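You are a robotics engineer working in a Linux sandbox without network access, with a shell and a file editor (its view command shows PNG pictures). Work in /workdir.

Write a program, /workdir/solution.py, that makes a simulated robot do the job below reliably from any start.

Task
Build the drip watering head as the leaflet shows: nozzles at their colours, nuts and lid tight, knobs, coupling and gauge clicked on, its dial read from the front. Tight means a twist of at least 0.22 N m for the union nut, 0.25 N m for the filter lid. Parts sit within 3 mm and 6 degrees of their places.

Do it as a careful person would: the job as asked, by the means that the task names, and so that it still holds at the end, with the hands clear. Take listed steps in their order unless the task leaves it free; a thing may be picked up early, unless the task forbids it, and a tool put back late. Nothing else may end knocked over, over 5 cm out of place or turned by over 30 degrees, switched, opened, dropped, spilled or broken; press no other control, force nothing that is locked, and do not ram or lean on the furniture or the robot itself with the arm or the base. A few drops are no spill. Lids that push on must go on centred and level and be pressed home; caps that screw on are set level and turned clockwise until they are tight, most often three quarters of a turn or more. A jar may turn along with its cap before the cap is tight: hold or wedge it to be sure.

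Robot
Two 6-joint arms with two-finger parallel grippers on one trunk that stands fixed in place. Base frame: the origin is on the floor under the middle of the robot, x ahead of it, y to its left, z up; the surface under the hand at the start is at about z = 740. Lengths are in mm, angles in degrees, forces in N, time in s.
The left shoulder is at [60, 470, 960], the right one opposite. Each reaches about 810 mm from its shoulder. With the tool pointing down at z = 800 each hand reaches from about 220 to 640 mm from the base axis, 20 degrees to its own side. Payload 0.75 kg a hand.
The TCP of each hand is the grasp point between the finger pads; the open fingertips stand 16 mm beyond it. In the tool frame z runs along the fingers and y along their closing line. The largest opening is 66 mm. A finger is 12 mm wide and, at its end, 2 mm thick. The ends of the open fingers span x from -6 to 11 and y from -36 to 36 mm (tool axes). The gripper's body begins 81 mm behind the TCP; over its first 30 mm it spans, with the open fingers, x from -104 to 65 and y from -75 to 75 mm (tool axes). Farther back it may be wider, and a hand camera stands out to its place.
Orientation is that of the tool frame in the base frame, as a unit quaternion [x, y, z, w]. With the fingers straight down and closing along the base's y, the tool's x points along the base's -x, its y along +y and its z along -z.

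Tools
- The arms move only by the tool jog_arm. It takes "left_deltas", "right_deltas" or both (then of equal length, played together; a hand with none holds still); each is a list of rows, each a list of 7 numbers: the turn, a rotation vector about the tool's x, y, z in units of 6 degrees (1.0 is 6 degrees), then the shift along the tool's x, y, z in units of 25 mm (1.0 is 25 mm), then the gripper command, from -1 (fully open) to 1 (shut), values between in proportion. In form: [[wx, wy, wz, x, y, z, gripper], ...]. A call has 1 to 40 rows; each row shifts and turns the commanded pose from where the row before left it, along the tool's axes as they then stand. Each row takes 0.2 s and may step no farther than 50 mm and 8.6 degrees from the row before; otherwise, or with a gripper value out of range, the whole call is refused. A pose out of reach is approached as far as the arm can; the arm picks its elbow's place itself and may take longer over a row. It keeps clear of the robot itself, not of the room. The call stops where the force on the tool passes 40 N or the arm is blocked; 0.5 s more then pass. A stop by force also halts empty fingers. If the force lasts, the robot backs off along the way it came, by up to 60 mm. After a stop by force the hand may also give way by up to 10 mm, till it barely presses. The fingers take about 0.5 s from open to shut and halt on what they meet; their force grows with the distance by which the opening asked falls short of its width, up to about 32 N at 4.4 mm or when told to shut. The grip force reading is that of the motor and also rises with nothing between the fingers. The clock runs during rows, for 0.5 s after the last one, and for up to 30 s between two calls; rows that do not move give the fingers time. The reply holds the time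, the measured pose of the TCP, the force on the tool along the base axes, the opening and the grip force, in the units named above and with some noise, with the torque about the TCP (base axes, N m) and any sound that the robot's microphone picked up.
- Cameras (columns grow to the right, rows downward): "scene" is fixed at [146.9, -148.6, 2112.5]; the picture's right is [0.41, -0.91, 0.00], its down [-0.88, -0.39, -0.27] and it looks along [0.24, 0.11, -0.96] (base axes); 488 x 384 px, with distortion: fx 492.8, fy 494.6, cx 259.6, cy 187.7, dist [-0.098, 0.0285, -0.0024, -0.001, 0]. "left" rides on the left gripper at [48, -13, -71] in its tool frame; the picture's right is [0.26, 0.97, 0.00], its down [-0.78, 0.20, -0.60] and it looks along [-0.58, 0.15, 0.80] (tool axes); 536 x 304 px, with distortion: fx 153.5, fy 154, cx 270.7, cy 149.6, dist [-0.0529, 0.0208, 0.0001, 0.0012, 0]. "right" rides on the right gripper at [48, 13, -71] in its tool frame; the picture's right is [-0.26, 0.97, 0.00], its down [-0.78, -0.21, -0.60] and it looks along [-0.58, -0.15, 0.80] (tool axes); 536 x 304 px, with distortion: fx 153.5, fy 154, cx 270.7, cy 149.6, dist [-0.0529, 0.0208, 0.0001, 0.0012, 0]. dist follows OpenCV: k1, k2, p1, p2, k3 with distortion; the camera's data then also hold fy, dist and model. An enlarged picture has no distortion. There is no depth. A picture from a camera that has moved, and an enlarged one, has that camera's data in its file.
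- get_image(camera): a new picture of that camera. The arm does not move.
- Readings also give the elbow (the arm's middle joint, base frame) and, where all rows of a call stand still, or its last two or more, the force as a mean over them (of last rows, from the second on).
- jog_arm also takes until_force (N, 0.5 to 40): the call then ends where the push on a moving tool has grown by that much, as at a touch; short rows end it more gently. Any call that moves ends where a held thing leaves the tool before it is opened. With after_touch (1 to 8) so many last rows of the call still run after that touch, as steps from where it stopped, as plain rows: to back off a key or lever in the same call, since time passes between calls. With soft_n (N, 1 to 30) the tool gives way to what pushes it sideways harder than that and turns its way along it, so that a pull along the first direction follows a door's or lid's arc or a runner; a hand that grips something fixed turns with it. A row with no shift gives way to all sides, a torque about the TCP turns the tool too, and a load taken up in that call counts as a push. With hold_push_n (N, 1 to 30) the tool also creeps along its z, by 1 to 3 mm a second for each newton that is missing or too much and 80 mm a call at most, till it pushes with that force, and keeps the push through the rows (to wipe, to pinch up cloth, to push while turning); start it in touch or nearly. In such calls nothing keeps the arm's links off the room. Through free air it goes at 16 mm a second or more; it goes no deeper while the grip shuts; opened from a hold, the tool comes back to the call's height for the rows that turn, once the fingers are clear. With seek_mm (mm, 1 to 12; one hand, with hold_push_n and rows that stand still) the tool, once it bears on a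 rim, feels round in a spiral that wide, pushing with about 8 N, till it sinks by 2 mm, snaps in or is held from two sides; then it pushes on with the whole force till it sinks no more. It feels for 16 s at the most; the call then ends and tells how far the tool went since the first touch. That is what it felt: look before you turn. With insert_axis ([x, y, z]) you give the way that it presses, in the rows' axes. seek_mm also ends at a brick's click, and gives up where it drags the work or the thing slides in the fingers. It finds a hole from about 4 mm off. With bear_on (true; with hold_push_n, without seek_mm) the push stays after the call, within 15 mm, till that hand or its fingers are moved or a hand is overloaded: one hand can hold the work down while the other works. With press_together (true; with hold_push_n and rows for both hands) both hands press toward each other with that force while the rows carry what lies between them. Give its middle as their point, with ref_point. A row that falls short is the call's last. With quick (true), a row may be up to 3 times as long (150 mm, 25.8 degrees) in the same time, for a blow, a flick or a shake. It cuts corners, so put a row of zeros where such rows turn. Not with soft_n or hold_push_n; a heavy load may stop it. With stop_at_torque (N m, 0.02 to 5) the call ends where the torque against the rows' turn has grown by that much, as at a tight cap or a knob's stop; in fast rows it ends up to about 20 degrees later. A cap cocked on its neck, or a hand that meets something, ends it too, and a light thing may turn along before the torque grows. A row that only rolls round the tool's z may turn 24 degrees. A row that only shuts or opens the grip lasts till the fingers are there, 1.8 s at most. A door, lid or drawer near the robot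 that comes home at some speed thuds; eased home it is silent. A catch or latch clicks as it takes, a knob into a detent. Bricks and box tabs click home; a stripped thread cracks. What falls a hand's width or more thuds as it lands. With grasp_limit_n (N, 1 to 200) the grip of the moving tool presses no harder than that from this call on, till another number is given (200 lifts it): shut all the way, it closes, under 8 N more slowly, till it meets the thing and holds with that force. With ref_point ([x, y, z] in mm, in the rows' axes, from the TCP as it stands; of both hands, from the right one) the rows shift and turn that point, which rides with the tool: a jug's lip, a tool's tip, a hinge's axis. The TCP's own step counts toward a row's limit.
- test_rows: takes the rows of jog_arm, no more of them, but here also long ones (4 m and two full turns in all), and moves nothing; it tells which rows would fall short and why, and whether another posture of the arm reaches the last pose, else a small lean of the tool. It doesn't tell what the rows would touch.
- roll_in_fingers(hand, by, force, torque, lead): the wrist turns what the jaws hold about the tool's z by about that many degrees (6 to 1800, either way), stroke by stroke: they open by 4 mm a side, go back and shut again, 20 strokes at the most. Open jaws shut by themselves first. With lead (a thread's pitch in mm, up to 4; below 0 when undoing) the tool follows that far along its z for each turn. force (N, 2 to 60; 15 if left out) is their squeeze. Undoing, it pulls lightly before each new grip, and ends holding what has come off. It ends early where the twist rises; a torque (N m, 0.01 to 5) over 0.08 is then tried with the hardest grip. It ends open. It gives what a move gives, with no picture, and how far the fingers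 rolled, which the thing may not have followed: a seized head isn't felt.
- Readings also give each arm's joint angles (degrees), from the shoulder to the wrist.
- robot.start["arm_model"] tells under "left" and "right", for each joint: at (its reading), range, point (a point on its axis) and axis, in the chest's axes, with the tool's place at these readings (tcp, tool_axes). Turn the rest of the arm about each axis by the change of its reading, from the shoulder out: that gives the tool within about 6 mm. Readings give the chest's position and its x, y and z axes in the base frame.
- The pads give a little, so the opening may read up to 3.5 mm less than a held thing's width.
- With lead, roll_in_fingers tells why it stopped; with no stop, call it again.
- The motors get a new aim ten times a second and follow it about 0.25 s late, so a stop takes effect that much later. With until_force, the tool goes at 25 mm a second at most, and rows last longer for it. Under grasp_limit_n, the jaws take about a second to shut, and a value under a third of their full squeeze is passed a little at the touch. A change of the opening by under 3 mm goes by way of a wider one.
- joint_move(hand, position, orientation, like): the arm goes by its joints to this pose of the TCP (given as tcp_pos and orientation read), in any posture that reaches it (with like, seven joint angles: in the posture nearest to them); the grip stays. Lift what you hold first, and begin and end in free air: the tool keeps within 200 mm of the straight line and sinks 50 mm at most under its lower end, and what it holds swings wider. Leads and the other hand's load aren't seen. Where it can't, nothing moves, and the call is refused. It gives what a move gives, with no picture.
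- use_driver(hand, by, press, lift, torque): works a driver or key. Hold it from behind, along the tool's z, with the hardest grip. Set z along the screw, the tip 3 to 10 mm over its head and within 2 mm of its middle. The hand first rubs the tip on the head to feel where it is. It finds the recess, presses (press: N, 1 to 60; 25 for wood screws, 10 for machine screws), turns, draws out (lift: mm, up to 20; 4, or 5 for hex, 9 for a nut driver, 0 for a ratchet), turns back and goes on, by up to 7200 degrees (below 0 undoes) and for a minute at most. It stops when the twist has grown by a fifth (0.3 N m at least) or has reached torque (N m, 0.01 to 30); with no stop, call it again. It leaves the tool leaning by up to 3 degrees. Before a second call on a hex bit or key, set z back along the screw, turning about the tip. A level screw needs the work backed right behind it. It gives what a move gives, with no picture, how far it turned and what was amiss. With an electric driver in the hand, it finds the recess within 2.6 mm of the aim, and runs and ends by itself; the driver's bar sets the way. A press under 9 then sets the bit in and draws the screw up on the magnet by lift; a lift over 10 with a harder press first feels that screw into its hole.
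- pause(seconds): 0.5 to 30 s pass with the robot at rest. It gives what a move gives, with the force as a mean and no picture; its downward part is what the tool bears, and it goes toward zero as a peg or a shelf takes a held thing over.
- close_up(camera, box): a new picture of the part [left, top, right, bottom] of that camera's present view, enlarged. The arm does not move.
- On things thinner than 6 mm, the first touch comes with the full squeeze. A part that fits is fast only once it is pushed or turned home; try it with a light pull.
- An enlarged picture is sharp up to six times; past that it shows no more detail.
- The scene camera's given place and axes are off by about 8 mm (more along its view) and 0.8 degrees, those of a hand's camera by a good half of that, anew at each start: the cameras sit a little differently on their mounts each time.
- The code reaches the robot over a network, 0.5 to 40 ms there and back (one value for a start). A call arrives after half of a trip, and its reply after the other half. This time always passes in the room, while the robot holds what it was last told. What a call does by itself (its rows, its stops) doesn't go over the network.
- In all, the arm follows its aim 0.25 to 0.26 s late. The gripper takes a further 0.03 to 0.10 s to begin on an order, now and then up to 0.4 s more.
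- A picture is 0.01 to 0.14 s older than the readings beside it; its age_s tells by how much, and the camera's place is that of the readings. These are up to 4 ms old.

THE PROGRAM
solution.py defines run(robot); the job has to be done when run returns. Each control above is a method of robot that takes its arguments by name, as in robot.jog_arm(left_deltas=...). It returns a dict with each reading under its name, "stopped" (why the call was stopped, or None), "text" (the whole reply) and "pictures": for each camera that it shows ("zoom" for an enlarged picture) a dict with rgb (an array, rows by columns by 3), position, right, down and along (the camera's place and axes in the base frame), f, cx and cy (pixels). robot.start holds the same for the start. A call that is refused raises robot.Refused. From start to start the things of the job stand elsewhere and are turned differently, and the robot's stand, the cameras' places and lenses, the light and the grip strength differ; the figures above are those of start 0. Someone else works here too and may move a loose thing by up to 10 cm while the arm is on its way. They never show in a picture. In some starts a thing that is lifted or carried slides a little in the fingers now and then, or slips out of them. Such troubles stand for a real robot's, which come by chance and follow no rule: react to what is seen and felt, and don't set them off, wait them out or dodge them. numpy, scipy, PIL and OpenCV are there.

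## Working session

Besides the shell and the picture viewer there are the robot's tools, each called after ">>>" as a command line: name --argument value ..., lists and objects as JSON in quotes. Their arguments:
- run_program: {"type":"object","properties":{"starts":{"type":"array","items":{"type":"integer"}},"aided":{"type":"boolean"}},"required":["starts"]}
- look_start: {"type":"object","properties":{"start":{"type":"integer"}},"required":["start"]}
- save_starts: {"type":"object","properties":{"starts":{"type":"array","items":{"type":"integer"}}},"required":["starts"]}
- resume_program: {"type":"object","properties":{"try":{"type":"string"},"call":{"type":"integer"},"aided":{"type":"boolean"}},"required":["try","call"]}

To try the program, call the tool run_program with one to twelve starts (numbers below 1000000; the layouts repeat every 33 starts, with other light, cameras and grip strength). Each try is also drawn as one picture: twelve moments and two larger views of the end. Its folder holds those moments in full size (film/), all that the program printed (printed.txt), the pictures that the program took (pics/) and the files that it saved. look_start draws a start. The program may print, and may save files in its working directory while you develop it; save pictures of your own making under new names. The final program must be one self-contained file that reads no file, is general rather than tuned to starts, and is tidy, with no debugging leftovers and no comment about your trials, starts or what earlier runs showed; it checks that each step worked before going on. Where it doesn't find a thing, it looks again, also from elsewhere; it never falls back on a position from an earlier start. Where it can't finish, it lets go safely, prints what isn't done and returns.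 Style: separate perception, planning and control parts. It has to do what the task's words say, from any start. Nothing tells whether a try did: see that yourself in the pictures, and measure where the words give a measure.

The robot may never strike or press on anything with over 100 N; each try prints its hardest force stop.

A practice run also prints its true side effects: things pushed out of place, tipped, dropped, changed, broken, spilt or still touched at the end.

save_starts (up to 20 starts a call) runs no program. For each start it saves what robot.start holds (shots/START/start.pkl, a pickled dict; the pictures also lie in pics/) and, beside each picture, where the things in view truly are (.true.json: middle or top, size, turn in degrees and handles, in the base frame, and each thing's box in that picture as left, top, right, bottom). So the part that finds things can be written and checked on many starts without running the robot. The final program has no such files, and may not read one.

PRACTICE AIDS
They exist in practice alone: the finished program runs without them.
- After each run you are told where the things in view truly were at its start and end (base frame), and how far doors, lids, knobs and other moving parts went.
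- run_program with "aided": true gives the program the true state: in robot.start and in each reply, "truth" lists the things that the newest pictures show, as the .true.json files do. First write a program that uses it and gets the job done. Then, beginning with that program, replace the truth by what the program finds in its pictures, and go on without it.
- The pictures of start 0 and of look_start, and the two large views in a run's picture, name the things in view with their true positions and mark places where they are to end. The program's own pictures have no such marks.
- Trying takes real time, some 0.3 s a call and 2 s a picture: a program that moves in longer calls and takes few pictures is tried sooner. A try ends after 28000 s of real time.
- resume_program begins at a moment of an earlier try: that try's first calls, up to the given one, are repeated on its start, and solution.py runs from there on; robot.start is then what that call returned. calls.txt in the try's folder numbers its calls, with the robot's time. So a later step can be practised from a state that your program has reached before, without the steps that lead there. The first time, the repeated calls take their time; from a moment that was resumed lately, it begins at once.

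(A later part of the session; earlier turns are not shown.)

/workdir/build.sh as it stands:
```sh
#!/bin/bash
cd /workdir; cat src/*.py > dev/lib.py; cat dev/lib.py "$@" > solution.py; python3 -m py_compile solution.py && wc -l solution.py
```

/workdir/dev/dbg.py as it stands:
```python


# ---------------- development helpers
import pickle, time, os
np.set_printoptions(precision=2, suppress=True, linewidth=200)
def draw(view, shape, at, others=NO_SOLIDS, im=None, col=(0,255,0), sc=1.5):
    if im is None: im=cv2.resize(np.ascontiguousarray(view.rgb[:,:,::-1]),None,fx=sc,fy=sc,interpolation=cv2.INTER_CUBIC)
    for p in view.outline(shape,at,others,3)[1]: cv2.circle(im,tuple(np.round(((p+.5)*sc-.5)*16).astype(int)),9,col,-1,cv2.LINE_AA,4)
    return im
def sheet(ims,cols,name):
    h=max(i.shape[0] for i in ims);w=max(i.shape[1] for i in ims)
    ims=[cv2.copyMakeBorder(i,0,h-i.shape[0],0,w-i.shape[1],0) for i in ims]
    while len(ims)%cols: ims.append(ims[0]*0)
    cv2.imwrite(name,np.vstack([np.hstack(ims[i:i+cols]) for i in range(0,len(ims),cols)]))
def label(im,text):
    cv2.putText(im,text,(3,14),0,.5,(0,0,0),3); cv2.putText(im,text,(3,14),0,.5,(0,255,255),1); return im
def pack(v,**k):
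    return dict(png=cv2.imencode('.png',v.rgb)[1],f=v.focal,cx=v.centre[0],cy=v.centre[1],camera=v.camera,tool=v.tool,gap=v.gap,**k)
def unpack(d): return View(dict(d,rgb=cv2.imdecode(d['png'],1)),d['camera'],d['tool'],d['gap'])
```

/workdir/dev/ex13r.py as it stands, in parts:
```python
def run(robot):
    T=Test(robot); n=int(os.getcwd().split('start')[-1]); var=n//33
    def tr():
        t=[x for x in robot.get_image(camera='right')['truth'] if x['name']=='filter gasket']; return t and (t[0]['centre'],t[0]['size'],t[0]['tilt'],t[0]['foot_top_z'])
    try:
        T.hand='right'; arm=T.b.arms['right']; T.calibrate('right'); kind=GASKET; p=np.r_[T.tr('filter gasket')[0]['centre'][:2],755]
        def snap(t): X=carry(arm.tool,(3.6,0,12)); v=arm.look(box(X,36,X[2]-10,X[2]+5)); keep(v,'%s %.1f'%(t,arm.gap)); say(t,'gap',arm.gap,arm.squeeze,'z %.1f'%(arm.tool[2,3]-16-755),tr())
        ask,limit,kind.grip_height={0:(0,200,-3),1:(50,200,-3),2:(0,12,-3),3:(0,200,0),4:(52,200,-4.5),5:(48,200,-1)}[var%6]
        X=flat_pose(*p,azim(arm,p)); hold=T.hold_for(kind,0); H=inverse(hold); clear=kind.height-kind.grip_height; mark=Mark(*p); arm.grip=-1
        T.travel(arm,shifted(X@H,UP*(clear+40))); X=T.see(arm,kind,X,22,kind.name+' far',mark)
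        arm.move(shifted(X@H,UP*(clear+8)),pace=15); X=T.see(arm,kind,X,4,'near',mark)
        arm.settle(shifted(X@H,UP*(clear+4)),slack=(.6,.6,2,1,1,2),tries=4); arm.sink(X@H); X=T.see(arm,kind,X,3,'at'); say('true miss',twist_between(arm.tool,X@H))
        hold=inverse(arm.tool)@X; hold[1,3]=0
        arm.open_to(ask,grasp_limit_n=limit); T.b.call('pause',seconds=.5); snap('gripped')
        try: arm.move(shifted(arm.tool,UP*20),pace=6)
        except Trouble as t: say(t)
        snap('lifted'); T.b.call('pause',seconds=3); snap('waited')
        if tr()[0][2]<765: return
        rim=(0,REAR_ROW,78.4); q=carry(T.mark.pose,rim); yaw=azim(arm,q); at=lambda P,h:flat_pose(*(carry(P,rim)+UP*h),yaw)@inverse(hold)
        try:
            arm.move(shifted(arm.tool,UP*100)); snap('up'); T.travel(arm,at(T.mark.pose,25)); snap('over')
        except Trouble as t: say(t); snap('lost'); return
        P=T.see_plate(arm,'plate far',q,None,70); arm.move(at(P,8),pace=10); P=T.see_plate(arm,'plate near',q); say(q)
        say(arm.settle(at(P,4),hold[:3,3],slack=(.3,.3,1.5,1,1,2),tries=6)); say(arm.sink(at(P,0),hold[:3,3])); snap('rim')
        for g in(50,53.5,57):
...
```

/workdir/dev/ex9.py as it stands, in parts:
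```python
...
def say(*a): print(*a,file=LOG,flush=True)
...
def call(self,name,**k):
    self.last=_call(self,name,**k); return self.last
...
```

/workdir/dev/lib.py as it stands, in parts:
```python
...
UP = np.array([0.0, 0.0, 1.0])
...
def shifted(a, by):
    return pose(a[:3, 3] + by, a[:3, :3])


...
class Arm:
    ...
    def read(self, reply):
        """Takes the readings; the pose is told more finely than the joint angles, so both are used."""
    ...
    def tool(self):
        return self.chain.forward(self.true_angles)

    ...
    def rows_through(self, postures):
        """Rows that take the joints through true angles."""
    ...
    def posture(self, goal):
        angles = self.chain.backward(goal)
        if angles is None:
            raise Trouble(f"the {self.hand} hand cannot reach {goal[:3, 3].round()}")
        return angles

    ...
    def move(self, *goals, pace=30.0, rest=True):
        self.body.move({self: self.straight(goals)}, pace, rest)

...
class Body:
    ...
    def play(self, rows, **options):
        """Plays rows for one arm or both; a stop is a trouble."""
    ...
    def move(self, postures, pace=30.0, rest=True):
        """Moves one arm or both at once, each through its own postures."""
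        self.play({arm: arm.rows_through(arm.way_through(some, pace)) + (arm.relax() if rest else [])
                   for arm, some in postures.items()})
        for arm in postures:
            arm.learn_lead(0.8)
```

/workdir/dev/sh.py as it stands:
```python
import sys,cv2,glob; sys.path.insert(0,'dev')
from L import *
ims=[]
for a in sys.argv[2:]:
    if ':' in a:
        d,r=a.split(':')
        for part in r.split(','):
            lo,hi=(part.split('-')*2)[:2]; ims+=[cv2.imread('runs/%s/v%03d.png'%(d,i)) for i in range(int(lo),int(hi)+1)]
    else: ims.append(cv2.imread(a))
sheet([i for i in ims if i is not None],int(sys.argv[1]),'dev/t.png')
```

>>> run_program --starts '[25,58,91,124,157,190]' --aided true

```text
start 25: the program ran to its end; ended at 36 s after 32 calls; force stops 0; side effects: none; picture: runs/025_start25/film.png
truly, at the start (base frame, mm): manifold plate middle [363.0, 45.0, 779.0], turned 98.0 degrees; rubber seal middle [440.0, 400.0, 757.0], turned -90.0 degrees; red nozzle middle [522.0, 347.0, 771.0], turned -162.0 degrees; rubber seal middle [440.0, 330.0, 757.0], turned -90.0 degrees; blue nozzle middle [521.0, 278.0, 771.0], turned 134.0 degrees; rubber seal middle [440.0, 260.0, 757.0], turned -90.0 degrees; yellow nozzle middle [505.0, 400.0, 771.0], turned -90.0 degrees; filter screen middle [643.0, -281.0, 772.0], turned 87.0 degrees; filter gasket middle [455.0, -260.0, 757.0], turned -90.0 degrees; union nut middle [591.0, 391.0, 756.0], turned 80.0 degrees; valve knob middle [643.0, 400.0, 758.0], turned -90.0 degrees; union nut middle [575.0, 330.0, 756.0], turned -90.0 degrees; valve knob middle [657.0, 332.0, 758.0], turned -40.0 degrees; union nut middle [575.0, 255.0, 756.0], turned -90.0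 degrees; valve knob middle [643.0, 260.0, 758.0], turned -90.0 degrees; filter lid middle [545.0, -170.0, 763.0], turned -90.0 degrees
truly, at the end (base frame, mm): manifold plate middle [363.0, 45.0, 779.0], turned 98.0 degrees; rubber seal middle [440.0, 400.0, 757.0], turned -90.0 degrees; red nozzle middle [522.0, 347.0, 771.0], turned -162.0 degrees; rubber seal middle [440.0, 330.0, 757.0], turned -90.0 degrees; blue nozzle middle [521.0, 278.0, 771.0], turned 134.0 degrees; rubber seal middle [440.0, 260.0, 757.0], turned -90.0 degrees; yellow nozzle middle [505.0, 400.0, 771.0], turned -90.0 degrees; filter screen middle [642.0, -281.0, 772.0], turned 87.0 degrees; filter gasket middle [458.0, -263.0, 757.0], turned -90.0 degrees; union nut middle [591.0, 391.0, 756.0], turned 80.0 degrees; valve knob middle [643.0, 400.0, 758.0], turned -90.0 degrees; union nut middle [575.0, 330.0, 756.0], turned -90.0 degrees; valve knob middle [657.0, 332.0, 758.0], turned -40.0 degrees; union nut middle [575.0, 255.0, 756.0], turned -90.0 degrees; valve knob middle [643.0, 260.0, 758.0], turned -90.0 degrees; filter lid middle [544.0, -170.0, 763.0], turned -90.0 degrees

start 58: the program ran to its end; ended at 33 s after 31 calls; force stops 0; side effects: none; picture: runs/025_start58/film.png
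truly, at the start (base frame, mm): manifold plate middle [363.0, 45.0, 779.0], turned 98.0 degrees; rubber seal middle [440.0, 400.0, 757.0], turned -90.0 degrees; red nozzle middle [522.0, 347.0, 771.0], turned -162.0 degrees; rubber seal middle [440.0, 330.0, 757.0], turned -90.0 degrees; blue nozzle middle [521.0, 278.0, 771.0], turned 134.0 degrees; rubber seal middle [440.0, 260.0, 757.0], turned -90.0 degrees; yellow nozzle middle [505.0, 400.0, 771.0], turned -90.0 degrees; filter screen middle [643.0, -281.0, 772.0], turned 87.0 degrees; filter gasket middle [455.0, -260.0, 757.0], turned -90.0 degrees; union nut middle [591.0, 391.0, 756.0], turned 80.0 degrees; valve knob middle [643.0, 400.0, 758.0], turned -90.0 degrees; union nut middle [575.0, 330.0, 756.0], turned -90.0 degrees; valve knob middle [657.0, 332.0, 758.0], turned -40.0 degrees; union nut middle [575.0, 255.0, 756.0], turned -90.0 degrees; valve knob middle [643.0, 260.0, 758.0], turned -90.0 degrees; filter lid middle [545.0, -170.0, 763.0], turned -90.0 degrees
truly, at the end (base frame, mm): manifold plate middle [363.0, 45.0, 779.0], turned 98.0 degrees; rubber seal middle [440.0, 400.0, 757.0], turned -90.0 degrees; red nozzle middle [522.0, 347.0, 771.0], turned -162.0 degrees; rubber seal middle [440.0, 330.0, 757.0], turned -90.0 degrees; blue nozzle middle [521.0, 278.0, 771.0], turned 134.0 degrees; rubber seal middle [440.0, 260.0, 757.0], turned -90.0 degrees; yellow nozzle middle [505.0, 400.0, 771.0], turned -90.0 degrees; filter screen middle [643.0, -281.0, 772.0], turned 87.0 degrees; filter gasket middle [457.0, -259.0, 757.0], turned -89.0 degrees; union nut middle [591.0, 391.0, 756.0], turned 80.0 degrees; valve knob middle [643.0, 400.0, 758.0], turned -90.0 degrees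; union nut middle [575.0, 330.0, 756.0], turned -90.0 degrees; valve knob middle [657.0, 332.0, 758.0], turned -40.0 degrees; union nut middle [575.0, 255.0, 756.0], turned -90.0 degrees; valve knob middle [643.0, 260.0, 758.0], turned -90.0 degrees; filter lid middle [545.0, -170.0, 763.0], turned -90.0 degrees

start 91: the program ran to its end; ended at 39 s after 35 calls; force stops 0; side effects: none; picture: runs/025_start91/film.png
truly, at the start (base frame, mm): manifold plate middle [363.0, 45.0, 779.0], turned 98.0 degrees; rubber seal middle [440.0, 400.0, 757.0], turned -90.0 degrees; red nozzle middle [522.0, 347.0, 771.0], turned -162.0 degrees; rubber seal middle [440.0, 330.0, 757.0], turned -90.0 degrees; blue nozzle middle [521.0, 278.0, 771.0], turned 134.0 degrees; rubber seal middle [440.0, 260.0, 757.0], turned -90.0 degrees; yellow nozzle middle [505.0, 400.0, 771.0], turned -90.0 degrees; filter screen middle [643.0, -281.0, 772.0], turned 87.0 degrees; filter gasket middle [455.0, -260.0, 757.0], turned -90.0 degrees; union nut middle [591.0, 391.0, 756.0], turned 80.0 degrees; valve knob middle [643.0, 400.0, 758.0], turned -90.0 degrees; union nut middle [575.0, 330.0, 756.0], turned -90.0 degrees; valve knob middle [657.0, 332.0, 758.0], turned -40.0 degrees; union nut middle [575.0, 255.0, 756.0], turned -90.0 degrees; valve knob middle [643.0, 260.0, 758.0], turned -90.0 degrees; filter lid middle [545.0, -170.0, 763.0], turned -90.0 degrees
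truly, at the end (base frame, mm): manifold plate middle [363.0, 45.0, 779.0], turned 98.0 degrees; rubber seal middle [440.0, 400.0, 757.0], turned -90.0 degrees; red nozzle middle [522.0, 347.0, 771.0], turned -162.0 degrees; rubber seal middle [440.0, 330.0, 757.0], turned -90.0 degrees; blue nozzle middle [521.0, 278.0, 771.0], turned 134.0 degrees; rubber seal middle [440.0, 260.0, 757.0], turned -90.0 degrees; yellow nozzle middle [505.0, 400.0, 771.0], turned -90.0 degrees; filter screen middle [643.0, -281.0, 772.0], turned 87.0 degrees; filter gasket middle [456.0, -259.0, 757.0], turned -90.0 degrees; union nut middle [591.0, 391.0, 756.0], turned 80.0 degrees; valve knob middle [643.0, 400.0, 758.0], turned -90.0 degrees; union nut middle [575.0, 330.0, 756.0], turned -90.0 degrees; valve knob middle [657.0, 332.0, 758.0], turned -40.0 degrees; union nut middle [575.0, 255.0, 756.0], turned -90.0 degrees; valve knob middle [643.0, 260.0, 758.0], turned -90.0 degrees; filter lid middle [545.0, -170.0, 763.0], turned -90.0 degrees

start 124: the program ran to its end; ended at 35 s after 31 calls; force stops 0; side effects: none; picture: runs/025_start124/film.png
truly, at the start (base frame, mm): manifold plate middle [363.0, 45.0, 779.0], turned 98.0 degrees; rubber seal middle [440.0, 400.0, 757.0], turned -90.0 degrees; red nozzle middle [522.0, 347.0, 771.0], turned -162.0 degrees; rubber seal middle [440.0, 330.0, 757.0], turned -90.0 degrees; blue nozzle middle [521.0, 278.0, 771.0], turned 134.0 degrees; rubber seal middle [440.0, 260.0, 757.0], turned -90.0 degrees; yellow nozzle middle [505.0, 400.0, 771.0], turned -90.0 degrees; filter screen middle [643.0, -281.0, 772.0], turned 87.0 degrees; filter gasket middle [455.0, -260.0, 757.0], turned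 -90.0 degrees; union nut middle [591.0, 391.0, 756.0], turned 80.0 degrees; valve knob middle [643.0, 400.0, 758.0], turned -90.0 degrees; union nut middle [575.0, 330.0, 756.0], turned -90.0 degrees; valve knob middle [657.0, 332.0, 758.0], turned -40.0 degrees; union nut middle [575.0, 255.0, 756.0], turned -90.0 degrees; valve knob middle [643.0, 260.0, 758.0], turned -90.0 degrees; filter lid middle [545.0, -170.0, 763.0], turned -90.0 degrees
truly, at the end (base frame, mm): manifold plate middle [363.0, 45.0, 779.0], turned 98.0 degrees; rubber seal middle [440.0, 400.0, 757.0], turned -90.0 degrees; red nozzle middle [522.0, 347.0, 771.0], turned -162.0 degrees; rubber seal middle [440.0, 330.0, 757.0], turned -90.0 degrees; blue nozzle middle [521.0, 278.0, 771.0], turned 134.0 degrees; rubber seal middle [440.0, 260.0, 757.0], turned -90.0 degrees; yellow nozzle middle [505.0, 400.0, 771.0], turned -90.0 degrees; filter screen middle [643.0, -281.0, 772.0], turned 87.0 degrees; filter gasket middle [456.0, -260.0, 757.0], turned -91.0 degrees; union nut middle [591.0, 391.0, 756.0], turned 80.0 degrees; valve knob middle [643.0, 400.0, 758.0], turned -90.0 degrees; union nut middle [575.0, 330.0, 756.0], turned -90.0 degrees; valve knob middle [657.0, 332.0, 758.0], turned -40.0 degrees; union nut middle [575.0, 255.0, 756.0], turned -90.0 degrees; valve knob middle [643.0, 260.0, 758.0], turned -90.0 degrees; filter lid middle [545.0, -170.0, 763.0], turned -90.0 degrees

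start 157: the program ran to its end; ended at 36 s after 33 calls; force stops 0; side effects: none; picture: runs/025_start157/film.png
truly, at the start (base frame, mm): manifold plate middle [363.0, 45.0, 779.0], turned 98.0 degrees; rubber seal middle [440.0, 400.0, 757.0], turned -90.0 degrees; red nozzle middle [522.0, 347.0, 771.0], turned -162.0 degrees; rubber seal middle [440.0, 330.0, 757.0], turned -90.0 degrees; blue nozzle middle [521.0, 278.0, 771.0], turned 134.0 degrees; rubber seal middle [440.0, 260.0, 757.0], turned -90.0 degrees; yellow nozzle middle [505.0, 400.0, 771.0], turned -90.0 degrees; filter screen middle [643.0, -281.0, 772.0], turned 87.0 degrees; filter gasket middle [455.0, -260.0, 757.0], turned -90.0 degrees; union nut middle [591.0, 391.0, 756.0], turned 80.0 degrees; valve knob middle [643.0, 400.0, 758.0], turned -90.0 degrees; union nut middle [575.0, 330.0, 756.0], turned -90.0 degrees; valve knob middle [657.0, 332.0, 758.0], turned -40.0 degrees; union nut middle [575.0, 255.0, 756.0], turned -90.0 degrees; valve knob middle [643.0, 260.0, 758.0], turned -90.0 degrees; filter lid middle [545.0, -170.0, 763.0], turned -90.0 degrees
truly, at the end (base frame, mm): manifold plate middle [363.0, 45.0, 779.0], turned 98.0 degrees; rubber seal middle [440.0, 400.0, 757.0], turned -90.0 degrees; red nozzle middle [522.0, 347.0, 771.0], turned -162.0 degrees; rubber seal middle [440.0, 330.0, 757.0], turned -90.0 degrees; blue nozzle middle [521.0, 278.0, 771.0], turned 134.0 degrees; rubber seal middle [440.0, 260.0, 757.0], turned -90.0 degrees; yellow nozzle middle [505.0, 400.0, 771.0], turned -90.0 degrees; filter screen middle [641.0, -281.0, 772.0], turned 87.0 degrees; filter gasket middle [491.0, -220.0, 750.0], turned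 57.0 degrees; union nut middle [591.0, 391.0, 756.0], turned 80.0 degrees; valve knob middle [643.0, 400.0, 758.0], turned -90.0 degrees; union nut middle [575.0, 330.0, 756.0], turned -90.0 degrees; valve knob middle [657.0, 332.0, 758.0], turned -40.0 degrees; union nut middle [575.0, 255.0, 756.0], turned -90.0 degrees; valve knob middle [643.0, 260.0, 758.0], turned -90.0 degrees; filter lid middle [543.0, -170.0, 763.0], turned -90.0 degrees

start 190: the program ran to its end; ended at 34 s after 31 calls; force stops 0; side effects: none; picture: runs/025_start190/film.png
truly, at the start (base frame, mm): manifold plate middle [363.0, 45.0, 779.0], turned 98.0 degrees; rubber seal middle [440.0, 400.0, 757.0], turned -90.0 degrees; red nozzle middle [522.0, 347.0, 771.0], turned -162.0 degrees; rubber seal middle [440.0, 330.0, 757.0], turned -90.0 degrees; blue nozzle middle [521.0, 278.0, 771.0], turned 134.0 degrees; rubber seal middle [440.0, 260.0, 757.0], turned -90.0 degrees; yellow nozzle middle [505.0, 400.0, 771.0], turned -90.0 degrees; filter screen middle [643.0, -281.0, 772.0], turned 87.0 degrees; filter gasket middle [455.0, -260.0, 757.0], turned -90.0 degrees; union nut middle [591.0, 391.0, 756.0], turned 80.0 degrees; valve knob middle [643.0, 400.0, 758.0], turned -90.0 degrees; union nut middle [575.0, 330.0, 756.0], turned -90.0 degrees; valve knob middle [657.0, 332.0, 758.0], turned -40.0 degrees; union nut middle [575.0, 255.0, 756.0], turned -90.0 degrees; valve knob middle [643.0, 260.0, 758.0], turned -90.0 degrees; filter lid middle [545.0, -170.0, 763.0], turned -90.0 degrees
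truly, at the end (base frame, mm): manifold plate middle [363.0, 45.0, 779.0], turned 98.0 degrees; rubber seal middle [440.0, 400.0, 757.0], turned -90.0 degrees; red nozzle middle [522.0, 347.0, 771.0], turned -162.0 degrees; rubber seal middle [440.0, 330.0, 757.0], turned -90.0 degrees; blue nozzle middle [521.0, 278.0, 771.0], turned 134.0 degrees; rubber seal middle [440.0, 260.0, 757.0], turned -90.0 degrees; yellow nozzle middle [505.0, 400.0, 771.0], turned -90.0 degrees; filter screen middle [643.0, -281.0, 772.0], turned 87.0 degrees; filter gasket middle [456.0, -260.0, 757.0], turned -89.0 degrees; union nut middle [591.0, 391.0, 756.0], turned 80.0 degrees; valve knob middle [643.0, 400.0, 758.0], turned -90.0 degrees; union nut middle [575.0, 330.0, 756.0], turned -90.0 degrees; valve knob middle [657.0, 332.0, 758.0], turned -40.0 degrees; union nut middle [575.0, 255.0, 756.0], turned -90.0 degrees; valve knob middle [643.0, 260.0, 758.0], turned -90.0 degrees; filter lid middle [545.0, -170.0, 763.0], turned -90.0 degrees
```

```bash
cd /workdir; for s in 25 58 91 124 157 190; do echo == $s; grep -A8 "true miss" runs/025_start$s/log.txt | cut -c1-200; done; python3 dev/sh.py 3 025_start25:4-5 025_start58:5 025_start91:5 025_start124:5 025_start157:5
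```

```text
== 25
true miss [ 0.43 -0.32  0.16  0.35 -0.18  0.11]
gripped gap 57.3 32.8 z -4.3 ([455.0, -260.0, 758.0], [58.0, 58.0, 4.0], 1, [755.0, 762.0])
stopped in row 6 (right hand): the held thing left the tool; the commanded pose is now the measured one
lifted gap 0.0 25.9 z 15.2 ([459.0, -263.0, 758.0], [58.0, 58.0, 4.0], 15, [746.0, 770.0])
waited gap 0.0 25.4 z 15.2 ([458.0, -263.0, 757.0], [58.0, 58.0, 4.0], 13, [745.0, 768.0])
== 58
true miss [ 1.33  0.5   0.84  0.27 -0.35  0.03]
gripped gap 57.3 30.7 z -3.9 ([456.0, -260.0, 758.0], [58.0, 58.0, 4.0], 1, [755.0, 760.0])
stopped in row 4 (right hand): the held thing left the tool; the commanded pose is now the measured one
lifted gap 52.7 0.0 z 7.4 ([457.0, -259.0, 761.0], [58.0, 58.0, 4.0], 8, [753.0, 768.0])
waited gap 49.7 0.1 z 6.8 ([457.0, -259.0, 757.0], [58.0, 58.0, 4.0], 2, [754.0, 760.0])
== 91
true miss [ 0.77  0.27  0.51 -0.13 -0.31 -0.05]
gripped gap 57.8 9.6 z -3.9 ([455.0, -260.0, 757.0], [58.0, 58.0, 4.0], 0, [755.0, 760.0])
stopped in row 6 (right hand): the held thing left the tool; the commanded pose is now the measured one
lifted gap 38.6 0.1 z 14.7 ([456.0, -259.0, 757.0], [58.0, 58.0, 4.0], 0, [755.0, 759.0])
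waited gap 0.0 11.0 z 14.2 ([456.0, -259.0, 757.0], [58.0, 58.0, 4.0], 0, [755.0, 759.0])
== 124
true miss [ 0.49 -0.62 -0.31 -0.01 -0.05 -0.08]
gripped gap 57.4 31.9 z -0.7 ([454.0, -260.0, 759.0], [58.0, 58.0, 4.0], 3, [755.0, 763.0])
stopped in row 6 (right hand): the held thing left the tool; the commanded pose is now the measured one
lifted gap 0.0 22.6 z 18.2 ([456.0, -260.0, 757.0], [58.0, 58.0, 4.0], 0, [755.0, 760.0])
waited gap 0.0 22.5 z 18.0 ([456.0, -260.0, 757.0], [58.0, 58.0, 4.0], 0, [755.0, 760.0])
== 157
true miss [ 1.08  0.86  1.18  0.18 -0.42 -0.02]
gripped gap 57.2 29.0 z -6.2 ([455.0, -259.0, 758.0], [58.0, 58.0, 4.0], 0, [755.0, 760.0])
stopped in row 5 (right hand): the held thing left the tool; the commanded pose is now the measured one
lifted gap 52.0 0.1 z 7.6 ([491.0, -220.0, 750.0], [58.0, 58.0, 4.0], 0, [748.0, 753.0])
waited gap 52.0 0.1 z 7.3 ([491.0, -220.0, 750.0], [58.0, 58.0, 4.0], 0, [748.0, 752.0])
== 190
true miss [ 0.4   0.2  -0.45  0.06 -0.31 -0.01]
gripped gap 57.1 30.5 z -0.6 ([456.0, -259.0, 757.0], [58.0, 58.0, 4.0], 0, [755.0, 760.0])
stopped in row 5 (right hand): the held thing left the tool; the commanded pose is now the measured one
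lifted gap 48.1 0.0 z 13.3 ([456.0, -260.0, 757.0], [58.0, 58.0, 4.0], 0, [755.0, 759.0])
waited gap 48.1 0.1 z 12.9 ([456.0, -260.0, 757.0], [58.0, 58.0, 4.0], 0, [755.0, 759.0])
```

View /workdir/dev/t.png

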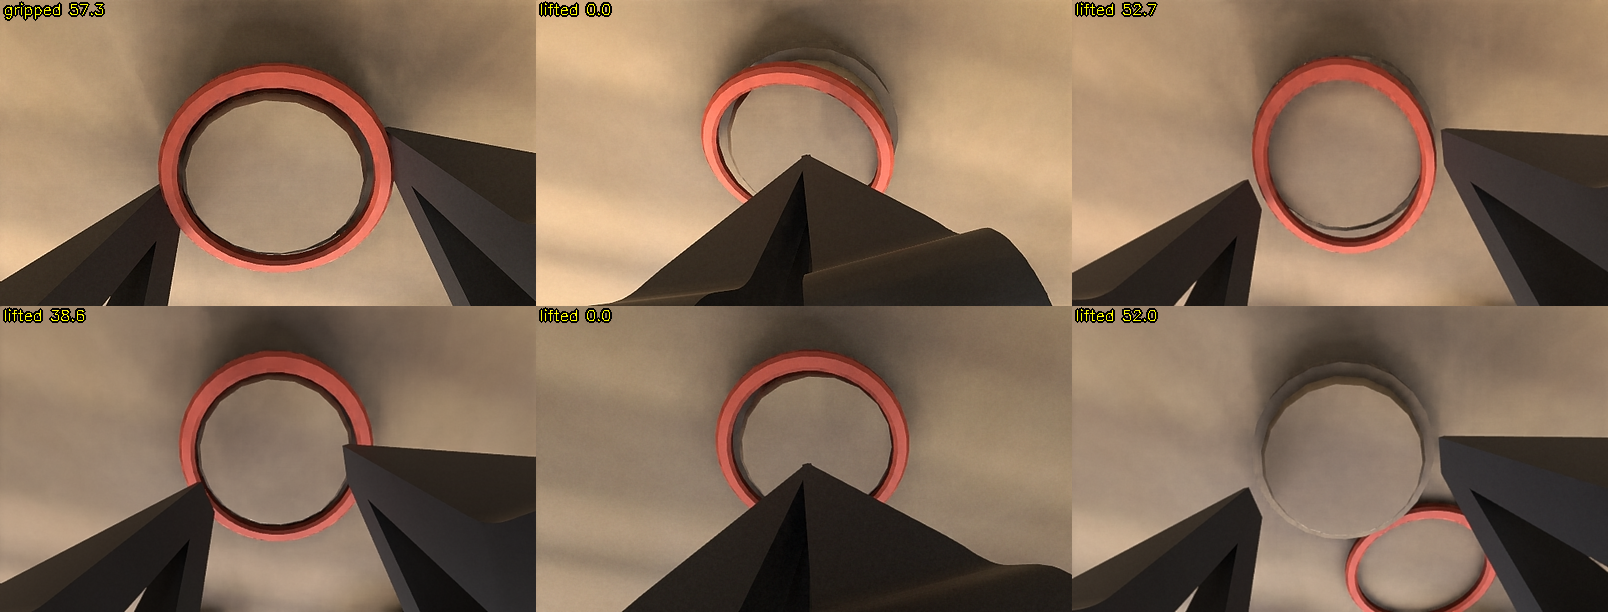

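```bash
cd /workdir; for s in 25 58; do echo == $s; grep -v "^right 0\|^settle\|^sink\|^near\|far\|^at \|===" runs/024_start$s/log.txt | cut -c1-170; done; grep -i -A30 gasket shots/25/pics/000_scene.true.json | tr -d '\n ' | cut -c1-600
```

```text
== 25
ASK 57.6
true miss [ 1.56  1.33  1.62  0.29 -0.45  0.09]
stopped in row 1 (right hand): the held thing left the tool; the commanded pose is now the measured one 65.9 0.1
lost gap 65.9 0.1 z -6.2 ([455.0, -260.0, 757.0], [58.0, 58.0, 4.0], 0, [755.0, 760.0])
([455.0, -260.0, 757.0], [58.0, 58.0, 4.0], 0, [755.0, 759.0])
ASK 57.1
true miss [-0.21  0.43 -0.5  -0.02  0.14  0.02]
gripped gap 58.1 3.7 z -4.5 ([455.0, -260.0, 758.0], [58.0, 58.0, 4.0], 0, [756.0, 761.0])
lift gap 57.7 2.3 z -0.8 ([453.0, -261.0, 759.0], [58.0, 58.0, 4.0], 2, [756.0, 763.0])
lift gap 56.9 0.3 z 3.9 ([454.0, -261.0, 757.0], [58.0, 58.0, 4.0], 0, [755.0, 760.0])
stopped in row 1 (right hand): the held thing left the tool; the commanded pose is now the measured one 56.9 0.1
lost gap 56.9 0.1 z 4.3 ([454.0, -260.0, 757.0], [58.0, 58.0, 4.0], 1, [754.0, 760.0])
([454.0, -260.0, 757.0], [58.0, 58.0, 4.0], 1, [754.0, 760.0])
ASK 56.5
true miss [-0.13 -0.79 -0.77  0.14 -0.05 -0.01]
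gripped gap 57.7 6.1 z -4.3 ([453.0, -260.0, 758.0], [58.0, 58.0, 4.0], 3, [754.0, 762.0])
stopped in row 4 (right hand): the held thing left the tool; the commanded pose is now the measured one 56.9 3.6
lost gap 56.9 3.6 z 0.0 ([453.0, -261.0, 760.0], [58.0, 58.0, 4.0], 3, [755.0, 764.0])
([453.0, -261.0, 757.0], [58.0, 58.0, 4.0], 4, [752.0, 763.0])
ASK 55.5
true miss [ 0.87 -0.07  1.68  0.26 -0.2  -0.2 ]
gripped gap 57.3 9.5 z -8.2 ([453.0, -261.0, 757.0], [58.0, 58.0, 4.0], 4, [752.0, 763.0])
stopped in row 4 (right hand): the held thing left the tool; the commanded pose is now the measured one 56.6 6.3
lost gap 56.6 6.3 z -2.6 ([455.0, -260.0, 760.0], [58.0, 58.0, 4.0], 4, [755.0, 766.0])
([455.0, -260.0, 757.0], [58.0, 58.0, 4.0], 0, [755.0, 759.0])
ASK 54
true miss [-1.65  0.01 -0.03 -0.29  0.35  0.05]
gripped gap 57.3 16.0 z -4.9 ([454.0, -260.0, 758.0], [58.0, 58.0, 4.0], 0, [756.0, 761.0])
stopped in row 4 (right hand): the held thing left the tool; the commanded pose is now the measured one 52.6 1.2
lost gap 52.6 1.2 z -0.4 ([454.0, -260.0, 759.0], [58.0, 58.0, 4.0], 0, [757.0, 762.0])
([455.0, -260.0, 757.0], [58.0, 58.0, 4.0], 0, [755.0, 759.0])
== 58
ASK 0
true miss [-0.48  0.31 -0.23 -0.11  0.16 -0.08]
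gripped gap 57.3 30.8 z -4.3 ([455.0, -261.0, 758.0], [58.0, 58.0, 4.0], 0, [755.0, 760.0])
lift gap 51.3 29.1 z -1.8 ([455.0, -261.0, 760.0], [58.0, 58.0, 4.0], 2, [757.0, 763.0])
lift gap 46.0 30.6 z -0.2 ([455.0, -261.0, 762.0], [58.0, 58.0, 4.0], 0, [759.0, 764.0])
lift gap 46.0 30.2 z 3.8 ([456.0, -262.0, 766.0], [58.0, 58.0, 4.0], 1, [763.0, 769.0])
closed 46.0 30.2 [] [ 1.02  2.77 -8.01 -0.05 -0.44  1.91]
46.0 30.6
held 0.54 243 change(tool) [-5.47 -1.18 12.74 -5.06 -6.34 -0.08] gap 46.0 29.7
stopped in row 6 (right hand): the held thing left the tool; the commanded pose is now the measured one 0.0 21.5
lost gap 0.0 21.5 z 117.0 ([466.0, -260.0, 758.0], [58.0, 58.0, 4.0], 16, [746.0, 769.0])
([465.0, -260.0, 757.0], [58.0, 58.0, 4.0], 15, [746.0, 769.0])
ASK 52
true miss [ 0.46  0.1  -0.81 -0.01  0.01 -0.09]
gripped gap 54.7 12.2 z -8.4 ([465.0, -260.0, 759.0], [58.0, 58.0, 4.0], 15, [749.0, 769.0])
lift gap 52.7 5.5 z -6.0 ([464.0, -260.0, 761.0], [58.0, 58.0, 4.0], 16, [750.0, 771.0])
stopped in row 4 (right hand): the held thing left the tool; the commanded pose is now the measured one 55.7 0.6
lost gap 55.7 0.6 z -3.0 ([462.0, -261.0, 758.0], [58.0, 58.0, 4.0], 17, [747.0, 769.0])
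([463.0, -261.0, 757.0], [58.0, 58.0, 4.0], 15, [747.0, 768.0])
ASK 56
true miss [-1.   -0.07 -0.51  0.12  0.08 -1.01]
gripped gap 56.1 2.4 z -8.4 ([460.0, -261.0, 760.0], [58.0, 58.0, 4.0], 17, [748.0, 772.0])
lift gap 55.9 1.1 z -5.5 ([460.0, -260.0, 762.0], [58.0, 58.0, 4.0], 17, [750.0, 775.0])
lift gap 55.7 1.3 z -2.6 ([459.0, -259.0, 764.0], [58.0, 58.0, 4.0], 17, [752.0, 777.0])
lift gap 55.7 0.7 z 1.6 ([460.0, -259.0, 768.0], [58.0, 58.0, 4.0], 17, [756.0, 781.0])
closed 55.7 0.7 [] [  0.36  -2.88 -10.61  -0.18  -0.09  -0.52]
55.7 0.3
held 0.51 321 change(tool) [-2.2   0.55  1.18 -2.18  7.37  0.05] gap 55.7 1.0
held2 0.25 338 change(tool) [ 0.2   1.16  3.63  4.53 -4.13 -0.32] gap 55.4 0.1
plate near 0.70 348 [-0.7  -0.2  -0.59] [-0.13 -0.18 -0.01]
cmd --1.0 part-rim [ 0.18  0.46 -0.3 ] tilt 0.2 F [-2.6 -3.7  2.2] gap 55.4 0 []
cmd -1.0 part-rim [ 0.37 -0.22 -2.98] tilt 0.1 F [2.  2.7 3.1] gap 55.4 0 []
cmd -3.0 part-rim [ 0.25  0.11 -3.74] tilt 0.3 F [ 8.4 18.9 -3.6] gap 55.4 0 []
cmd -6.0 part-rim [ 0.35 -1.24 -7.89] tilt 0.2 F [ -8.  -14.5   1.4] gap 55.4 0 []
cmd -9.0 part-rim [  0.59  -1.07 -10.73] tilt 0.4 F [ -7.4 -13.    2.3] gap 55.4 0 []
cmd -11.0 part-rim [ -0.29  -0.03 -11.63] tilt 0.2 F [ 6.2 11.3 -4. ] gap 55.4 0 []
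slip 0.61 320 change(tool) [ -0.44   0.4    0.99   5.81 -10.86  -0.71] gap 55.4 0.2
open []
after 0.77 571 [-0.09 -0.19  0.32] [-0.12  0.28  0.11]
PLACED filter gasket 0.51 [ 1.54 66.21 63.65] tilt 15.1
([442.0, -237.0, 757.0], [58.0, 58.0, 4.0], 14, [746.0, 767.0])
{"time_s":0.0,"things":[{"name":"manifoldplate","centre":[363.0,45.0,779.0],"size":[240.0,200.0,79.0],"yaw":98.0,"tilt":0,"foot_top_z":[740.0,819.0],"box":[279,196,411,287]},{"name":"rubberseal","centre":[440.0,400.0,757.0],"size":[20.0,20.0,5.0],"yaw":-90.0,"tilt":0,"foot_top_z":[755.0,760.0],"box":[197,316,211,327]},{"name":"rednozzle","centre":[522.0,347.0,771.0],"size":[20.0,20.0,46.0],"yaw":-162.0,"tilt":0,"foot_top_z":[748.0,794.0],"box":[178,267,191,296]},{"name":"rubberseal","centre":[440.0,330.0,757.0],"size":[20.0,20.0,5.0],"yaw":-90.0,"tilt":0,"foot_top_z":[755.0,760.0],"box":[226,2
```

```bash
cd /workdir; python3 - <<'EOF'
s=open('dev/ex13r.py').read()
s=s.replace("{0:(0,200,-3),1:(50,200,-3),2:(0,12,-3),3:(0,200,0),4:(52,200,-4.5),5:(48,200,-1)}[var%6]","{0:(0,200,-2),1:(0,10,-2),2:(0,5,-2),3:(0,3,-2)}[var%4]")
s=s.replace("""        try: arm.move(shifted(arm.tool,UP*20),pace=6)
        except Trouble as t: say(t)
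""","""        t0=arm.tool
        for k in range(12):
            try: T.b.play({arm:arm.rows_through([arm.posture(shifted(t0,UP*(k+j/3+1/3)*.9)) for j in range(3)])})
            except Trouble as t: say(t)
            say('z %.1f gap %.1f %.1f'%(arm.tool[2,3]-t0[2,3],arm.gap,arm.squeeze))
            if arm.gap<56: break
        for k in range(3): T.b.call('pause',seconds=.5); say('z %.1f gap %.1f %.1f'%(arm.tool[2,3]-t0[2,3],arm.gap,arm.squeeze))
        snap('off')
        try: arm.move(shifted(arm.tool,UP*20),pace=6)
        except Trouble as t: say(t)
""")
open('dev/ex13r.py','w').write(s)
EOF
./build.sh dev/dbg.py dev/ex9.py dev/ex13r.py
```

```text
1000 solution.py
```

>>> run_program --starts '[25,58,91,124]' --aided true

```text
start 25: the program ran to its end; ended at 42 s after 40 calls; force stops 0; side effects: none; picture: runs/026_start25/film.png
truly, at the start (base frame, mm): manifold plate middle [363.0, 45.0, 779.0], turned 98.0 degrees; rubber seal middle [440.0, 400.0, 757.0], turned -90.0 degrees; red nozzle middle [522.0, 347.0, 771.0], turned -162.0 degrees; rubber seal middle [440.0, 330.0, 757.0], turned -90.0 degrees; blue nozzle middle [521.0, 278.0, 771.0], turned 134.0 degrees; rubber seal middle [440.0, 260.0, 757.0], turned -90.0 degrees; yellow nozzle middle [505.0, 400.0, 771.0], turned -90.0 degrees; filter screen middle [643.0, -281.0, 772.0], turned 87.0 degrees; filter gasket middle [455.0, -260.0, 757.0], turned -90.0 degrees; union nut middle [591.0, 391.0, 756.0], turned 80.0 degrees; valve knob middle [643.0, 400.0, 758.0], turned -90.0 degrees; union nut middle [575.0, 330.0, 756.0], turned -90.0 degrees; valve knob middle [657.0, 332.0, 758.0], turned -40.0 degrees; union nut middle [575.0, 255.0, 756.0],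 turned -90.0 degrees; valve knob middle [643.0, 260.0, 758.0], turned -90.0 degrees; filter lid middle [545.0, -170.0, 763.0], turned -90.0 degrees
truly, at the end (base frame, mm): manifold plate middle [363.0, 45.0, 779.0], turned 98.0 degrees; rubber seal middle [440.0, 400.0, 757.0], turned -90.0 degrees; red nozzle middle [522.0, 347.0, 771.0], turned -162.0 degrees; rubber seal middle [440.0, 330.0, 757.0], turned -90.0 degrees; blue nozzle middle [521.0, 278.0, 771.0], turned 134.0 degrees; rubber seal middle [440.0, 260.0, 757.0], turned -90.0 degrees; yellow nozzle middle [505.0, 400.0, 771.0], turned -90.0 degrees; filter screen middle [636.0, -285.0, 772.0], turned 90.0 degrees; filter gasket middle [442.0, -338.0, 750.0], turned -71.0 degrees; union nut middle [591.0, 391.0, 756.0], turned 80.0 degrees; valve knob middle [643.0, 400.0, 758.0], turned -90.0 degrees; union nut middle [575.0, 330.0, 756.0], turned -90.0 degrees; valve knob middle [657.0, 332.0, 758.0], turned -40.0 degrees; union nut middle [575.0, 255.0, 756.0], turned -90.0 degrees; valve knob middle [643.0, 260.0, 758.0], turned -90.0 degrees; filter lid middle [541.0, -175.0, 763.0], turned -92.0 degrees

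start 58: the program ran to its end; ended at 94 s after 88 calls; force stops 0; side effects: none; picture: runs/026_start58/film.png
truly, at the start (base frame, mm): manifold plate middle [363.0, 45.0, 779.0], turned 98.0 degrees; rubber seal middle [440.0, 400.0, 757.0], turned -90.0 degrees; red nozzle middle [522.0, 347.0, 771.0], turned -162.0 degrees; rubber seal middle [440.0, 330.0, 757.0], turned -90.0 degrees; blue nozzle middle [521.0, 278.0, 771.0], turned 134.0 degrees; rubber seal middle [440.0, 260.0, 757.0], turned -90.0 degrees; yellow nozzle middle [505.0, 400.0, 771.0], turned -90.0 degrees; filter screen middle [643.0, -281.0, 772.0], turned 87.0 degrees; filter gasket middle [455.0, -260.0, 757.0], turned -90.0 degrees; union nut middle [591.0, 391.0, 756.0], turned 80.0 degrees; valve knob middle [643.0, 400.0, 758.0], turned -90.0 degrees; union nut middle [575.0, 330.0, 756.0], turned -90.0 degrees; valve knob middle [657.0, 332.0, 758.0], turned -40.0 degrees; union nut middle [575.0, 255.0, 756.0], turned -90.0 degrees; valve knob middle [643.0, 260.0, 758.0], turned -90.0 degrees; filter lid middle [545.0, -170.0, 763.0], turned -90.0 degrees
truly, at the end (base frame, mm): manifold plate middle [362.0, 43.0, 779.0], turned 99.0 degrees; rubber seal middle [440.0, 400.0, 757.0], turned -90.0 degrees; red nozzle middle [522.0, 347.0, 771.0], turned -162.0 degrees; rubber seal middle [440.0, 330.0, 757.0], turned -90.0 degrees; blue nozzle middle [521.0, 278.0, 771.0], turned 134.0 degrees; rubber seal middle [440.0, 260.0, 757.0], turned -90.0 degrees; yellow nozzle middle [505.0, 400.0, 771.0], turned -90.0 degrees; filter screen middle [643.0, -281.0, 772.0], turned 87.0 degrees; filter gasket middle [317.0, 20.0, 799.0], turned 28.0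 degrees; union nut middle [591.0, 391.0, 756.0], turned 80.0 degrees; valve knob middle [643.0, 400.0, 758.0], turned -90.0 degrees; union nut middle [575.0, 330.0, 756.0], turned -90.0 degrees; valve knob middle [657.0, 332.0, 758.0], turned -40.0 degrees; union nut middle [575.0, 255.0, 756.0], turned -90.0 degrees; valve knob middle [643.0, 260.0, 758.0], turned -90.0 degrees; filter lid middle [545.0, -170.0, 763.0], turned -90.0 degrees

start 91: the program ran to its end; ended at 95 s after 87 calls; force stops 0; side effects: none; picture: runs/026_start91/film.png
truly, at the start (base frame, mm): manifold plate middle [363.0, 45.0, 779.0], turned 98.0 degrees; rubber seal middle [440.0, 400.0, 757.0], turned -90.0 degrees; red nozzle middle [522.0, 347.0, 771.0], turned -162.0 degrees; rubber seal middle [440.0, 330.0, 757.0], turned -90.0 degrees; blue nozzle middle [521.0, 278.0, 771.0], turned 134.0 degrees; rubber seal middle [440.0, 260.0, 757.0], turned -90.0 degrees; yellow nozzle middle [505.0, 400.0, 771.0], turned -90.0 degrees; filter screen middle [643.0, -281.0, 772.0], turned 87.0 degrees; filter gasket middle [455.0, -260.0, 757.0], turned -90.0 degrees; union nut middle [591.0, 391.0, 756.0], turned 80.0 degrees; valve knob middle [643.0, 400.0, 758.0], turned -90.0 degrees; union nut middle [575.0, 330.0, 756.0], turned -90.0 degrees; valve knob middle [657.0, 332.0, 758.0], turned -40.0 degrees; union nut middle [575.0, 255.0, 756.0], turned -90.0 degrees; valve knob middle [643.0, 260.0, 758.0], turned -90.0 degrees; filter lid middle [545.0, -170.0, 763.0], turned -90.0 degrees
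truly, at the end (base frame, mm): manifold plate middle [362.0, 44.0, 779.0], turned 99.0 degrees; rubber seal middle [440.0, 400.0, 757.0], turned -90.0 degrees; red nozzle middle [522.0, 347.0, 771.0], turned -162.0 degrees; rubber seal middle [440.0, 330.0, 757.0], turned -90.0 degrees; blue nozzle middle [521.0, 278.0, 771.0], turned 134.0 degrees; rubber seal middle [440.0, 260.0, 757.0], turned -90.0 degrees; yellow nozzle middle [505.0, 400.0, 771.0], turned -90.0 degrees; filter screen middle [641.0, -279.0, 772.0], turned 86.0 degrees; filter gasket middle [275.0, 43.0, 801.0], turned -71.0 degrees; union nut middle [591.0, 391.0, 756.0], turned 80.0 degrees; valve knob middle [643.0, 400.0, 758.0], turned -90.0 degrees; union nut middle [575.0, 330.0, 756.0], turned -90.0 degrees; valve knob middle [657.0, 332.0, 758.0], turned -40.0 degrees; union nut middle [575.0, 255.0, 756.0], turned -90.0 degrees; valve knob middle [643.0, 260.0, 758.0], turned -90.0 degrees; filter lid middle [544.0, -167.0, 763.0], turned -91.0 degrees

start 124: the program ran to its end; ended at 46 s after 43 calls; force stops 0; side effects: none; picture: runs/026_start124/film.png
truly, at the start (base frame, mm): manifold plate middle [363.0, 45.0, 779.0], turned 98.0 degrees; rubber seal middle [440.0, 400.0, 757.0], turned -90.0 degrees; red nozzle middle [522.0, 347.0, 771.0], turned -162.0 degrees; rubber seal middle [440.0, 330.0, 757.0], turned -90.0 degrees; blue nozzle middle [521.0, 278.0, 771.0], turned 134.0 degrees; rubber seal middle [440.0, 260.0, 757.0], turned -90.0 degrees; yellow nozzle middle [505.0, 400.0, 771.0], turned -90.0 degrees; filter screen middle [643.0, -281.0, 772.0], turned 87.0 degrees; filter gasket middle [455.0, -260.0, 757.0], turned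 -90.0 degrees; union nut middle [591.0, 391.0, 756.0], turned 80.0 degrees; valve knob middle [643.0, 400.0, 758.0], turned -90.0 degrees; union nut middle [575.0, 330.0, 756.0], turned -90.0 degrees; valve knob middle [657.0, 332.0, 758.0], turned -40.0 degrees; union nut middle [575.0, 255.0, 756.0], turned -90.0 degrees; valve knob middle [643.0, 260.0, 758.0], turned -90.0 degrees; filter lid middle [545.0, -170.0, 763.0], turned -90.0 degrees
truly, at the end (base frame, mm): manifold plate middle [363.0, 45.0, 779.0], turned 98.0 degrees; rubber seal middle [440.0, 400.0, 757.0], turned -90.0 degrees; red nozzle middle [522.0, 347.0, 771.0], turned -162.0 degrees; rubber seal middle [440.0, 330.0, 757.0], turned -90.0 degrees; blue nozzle middle [521.0, 278.0, 771.0], turned 134.0 degrees; rubber seal middle [440.0, 260.0, 757.0], turned -90.0 degrees; yellow nozzle middle [505.0, 400.0, 771.0], turned -90.0 degrees; filter screen middle [643.0, -281.0, 772.0], turned 87.0 degrees; filter gasket middle [454.0, -259.0, 757.0], turned -89.0 degrees; union nut middle [591.0, 391.0, 756.0], turned 80.0 degrees; valve knob middle [643.0, 400.0, 758.0], turned -90.0 degrees; union nut middle [575.0, 330.0, 756.0], turned -90.0 degrees; valve knob middle [657.0, 332.0, 758.0], turned -40.0 degrees; union nut middle [575.0, 255.0, 756.0], turned -90.0 degrees; valve knob middle [643.0, 260.0, 758.0], turned -90.0 degrees; filter lid middle [545.0, -170.0, 763.0], turned -90.0 degrees
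```

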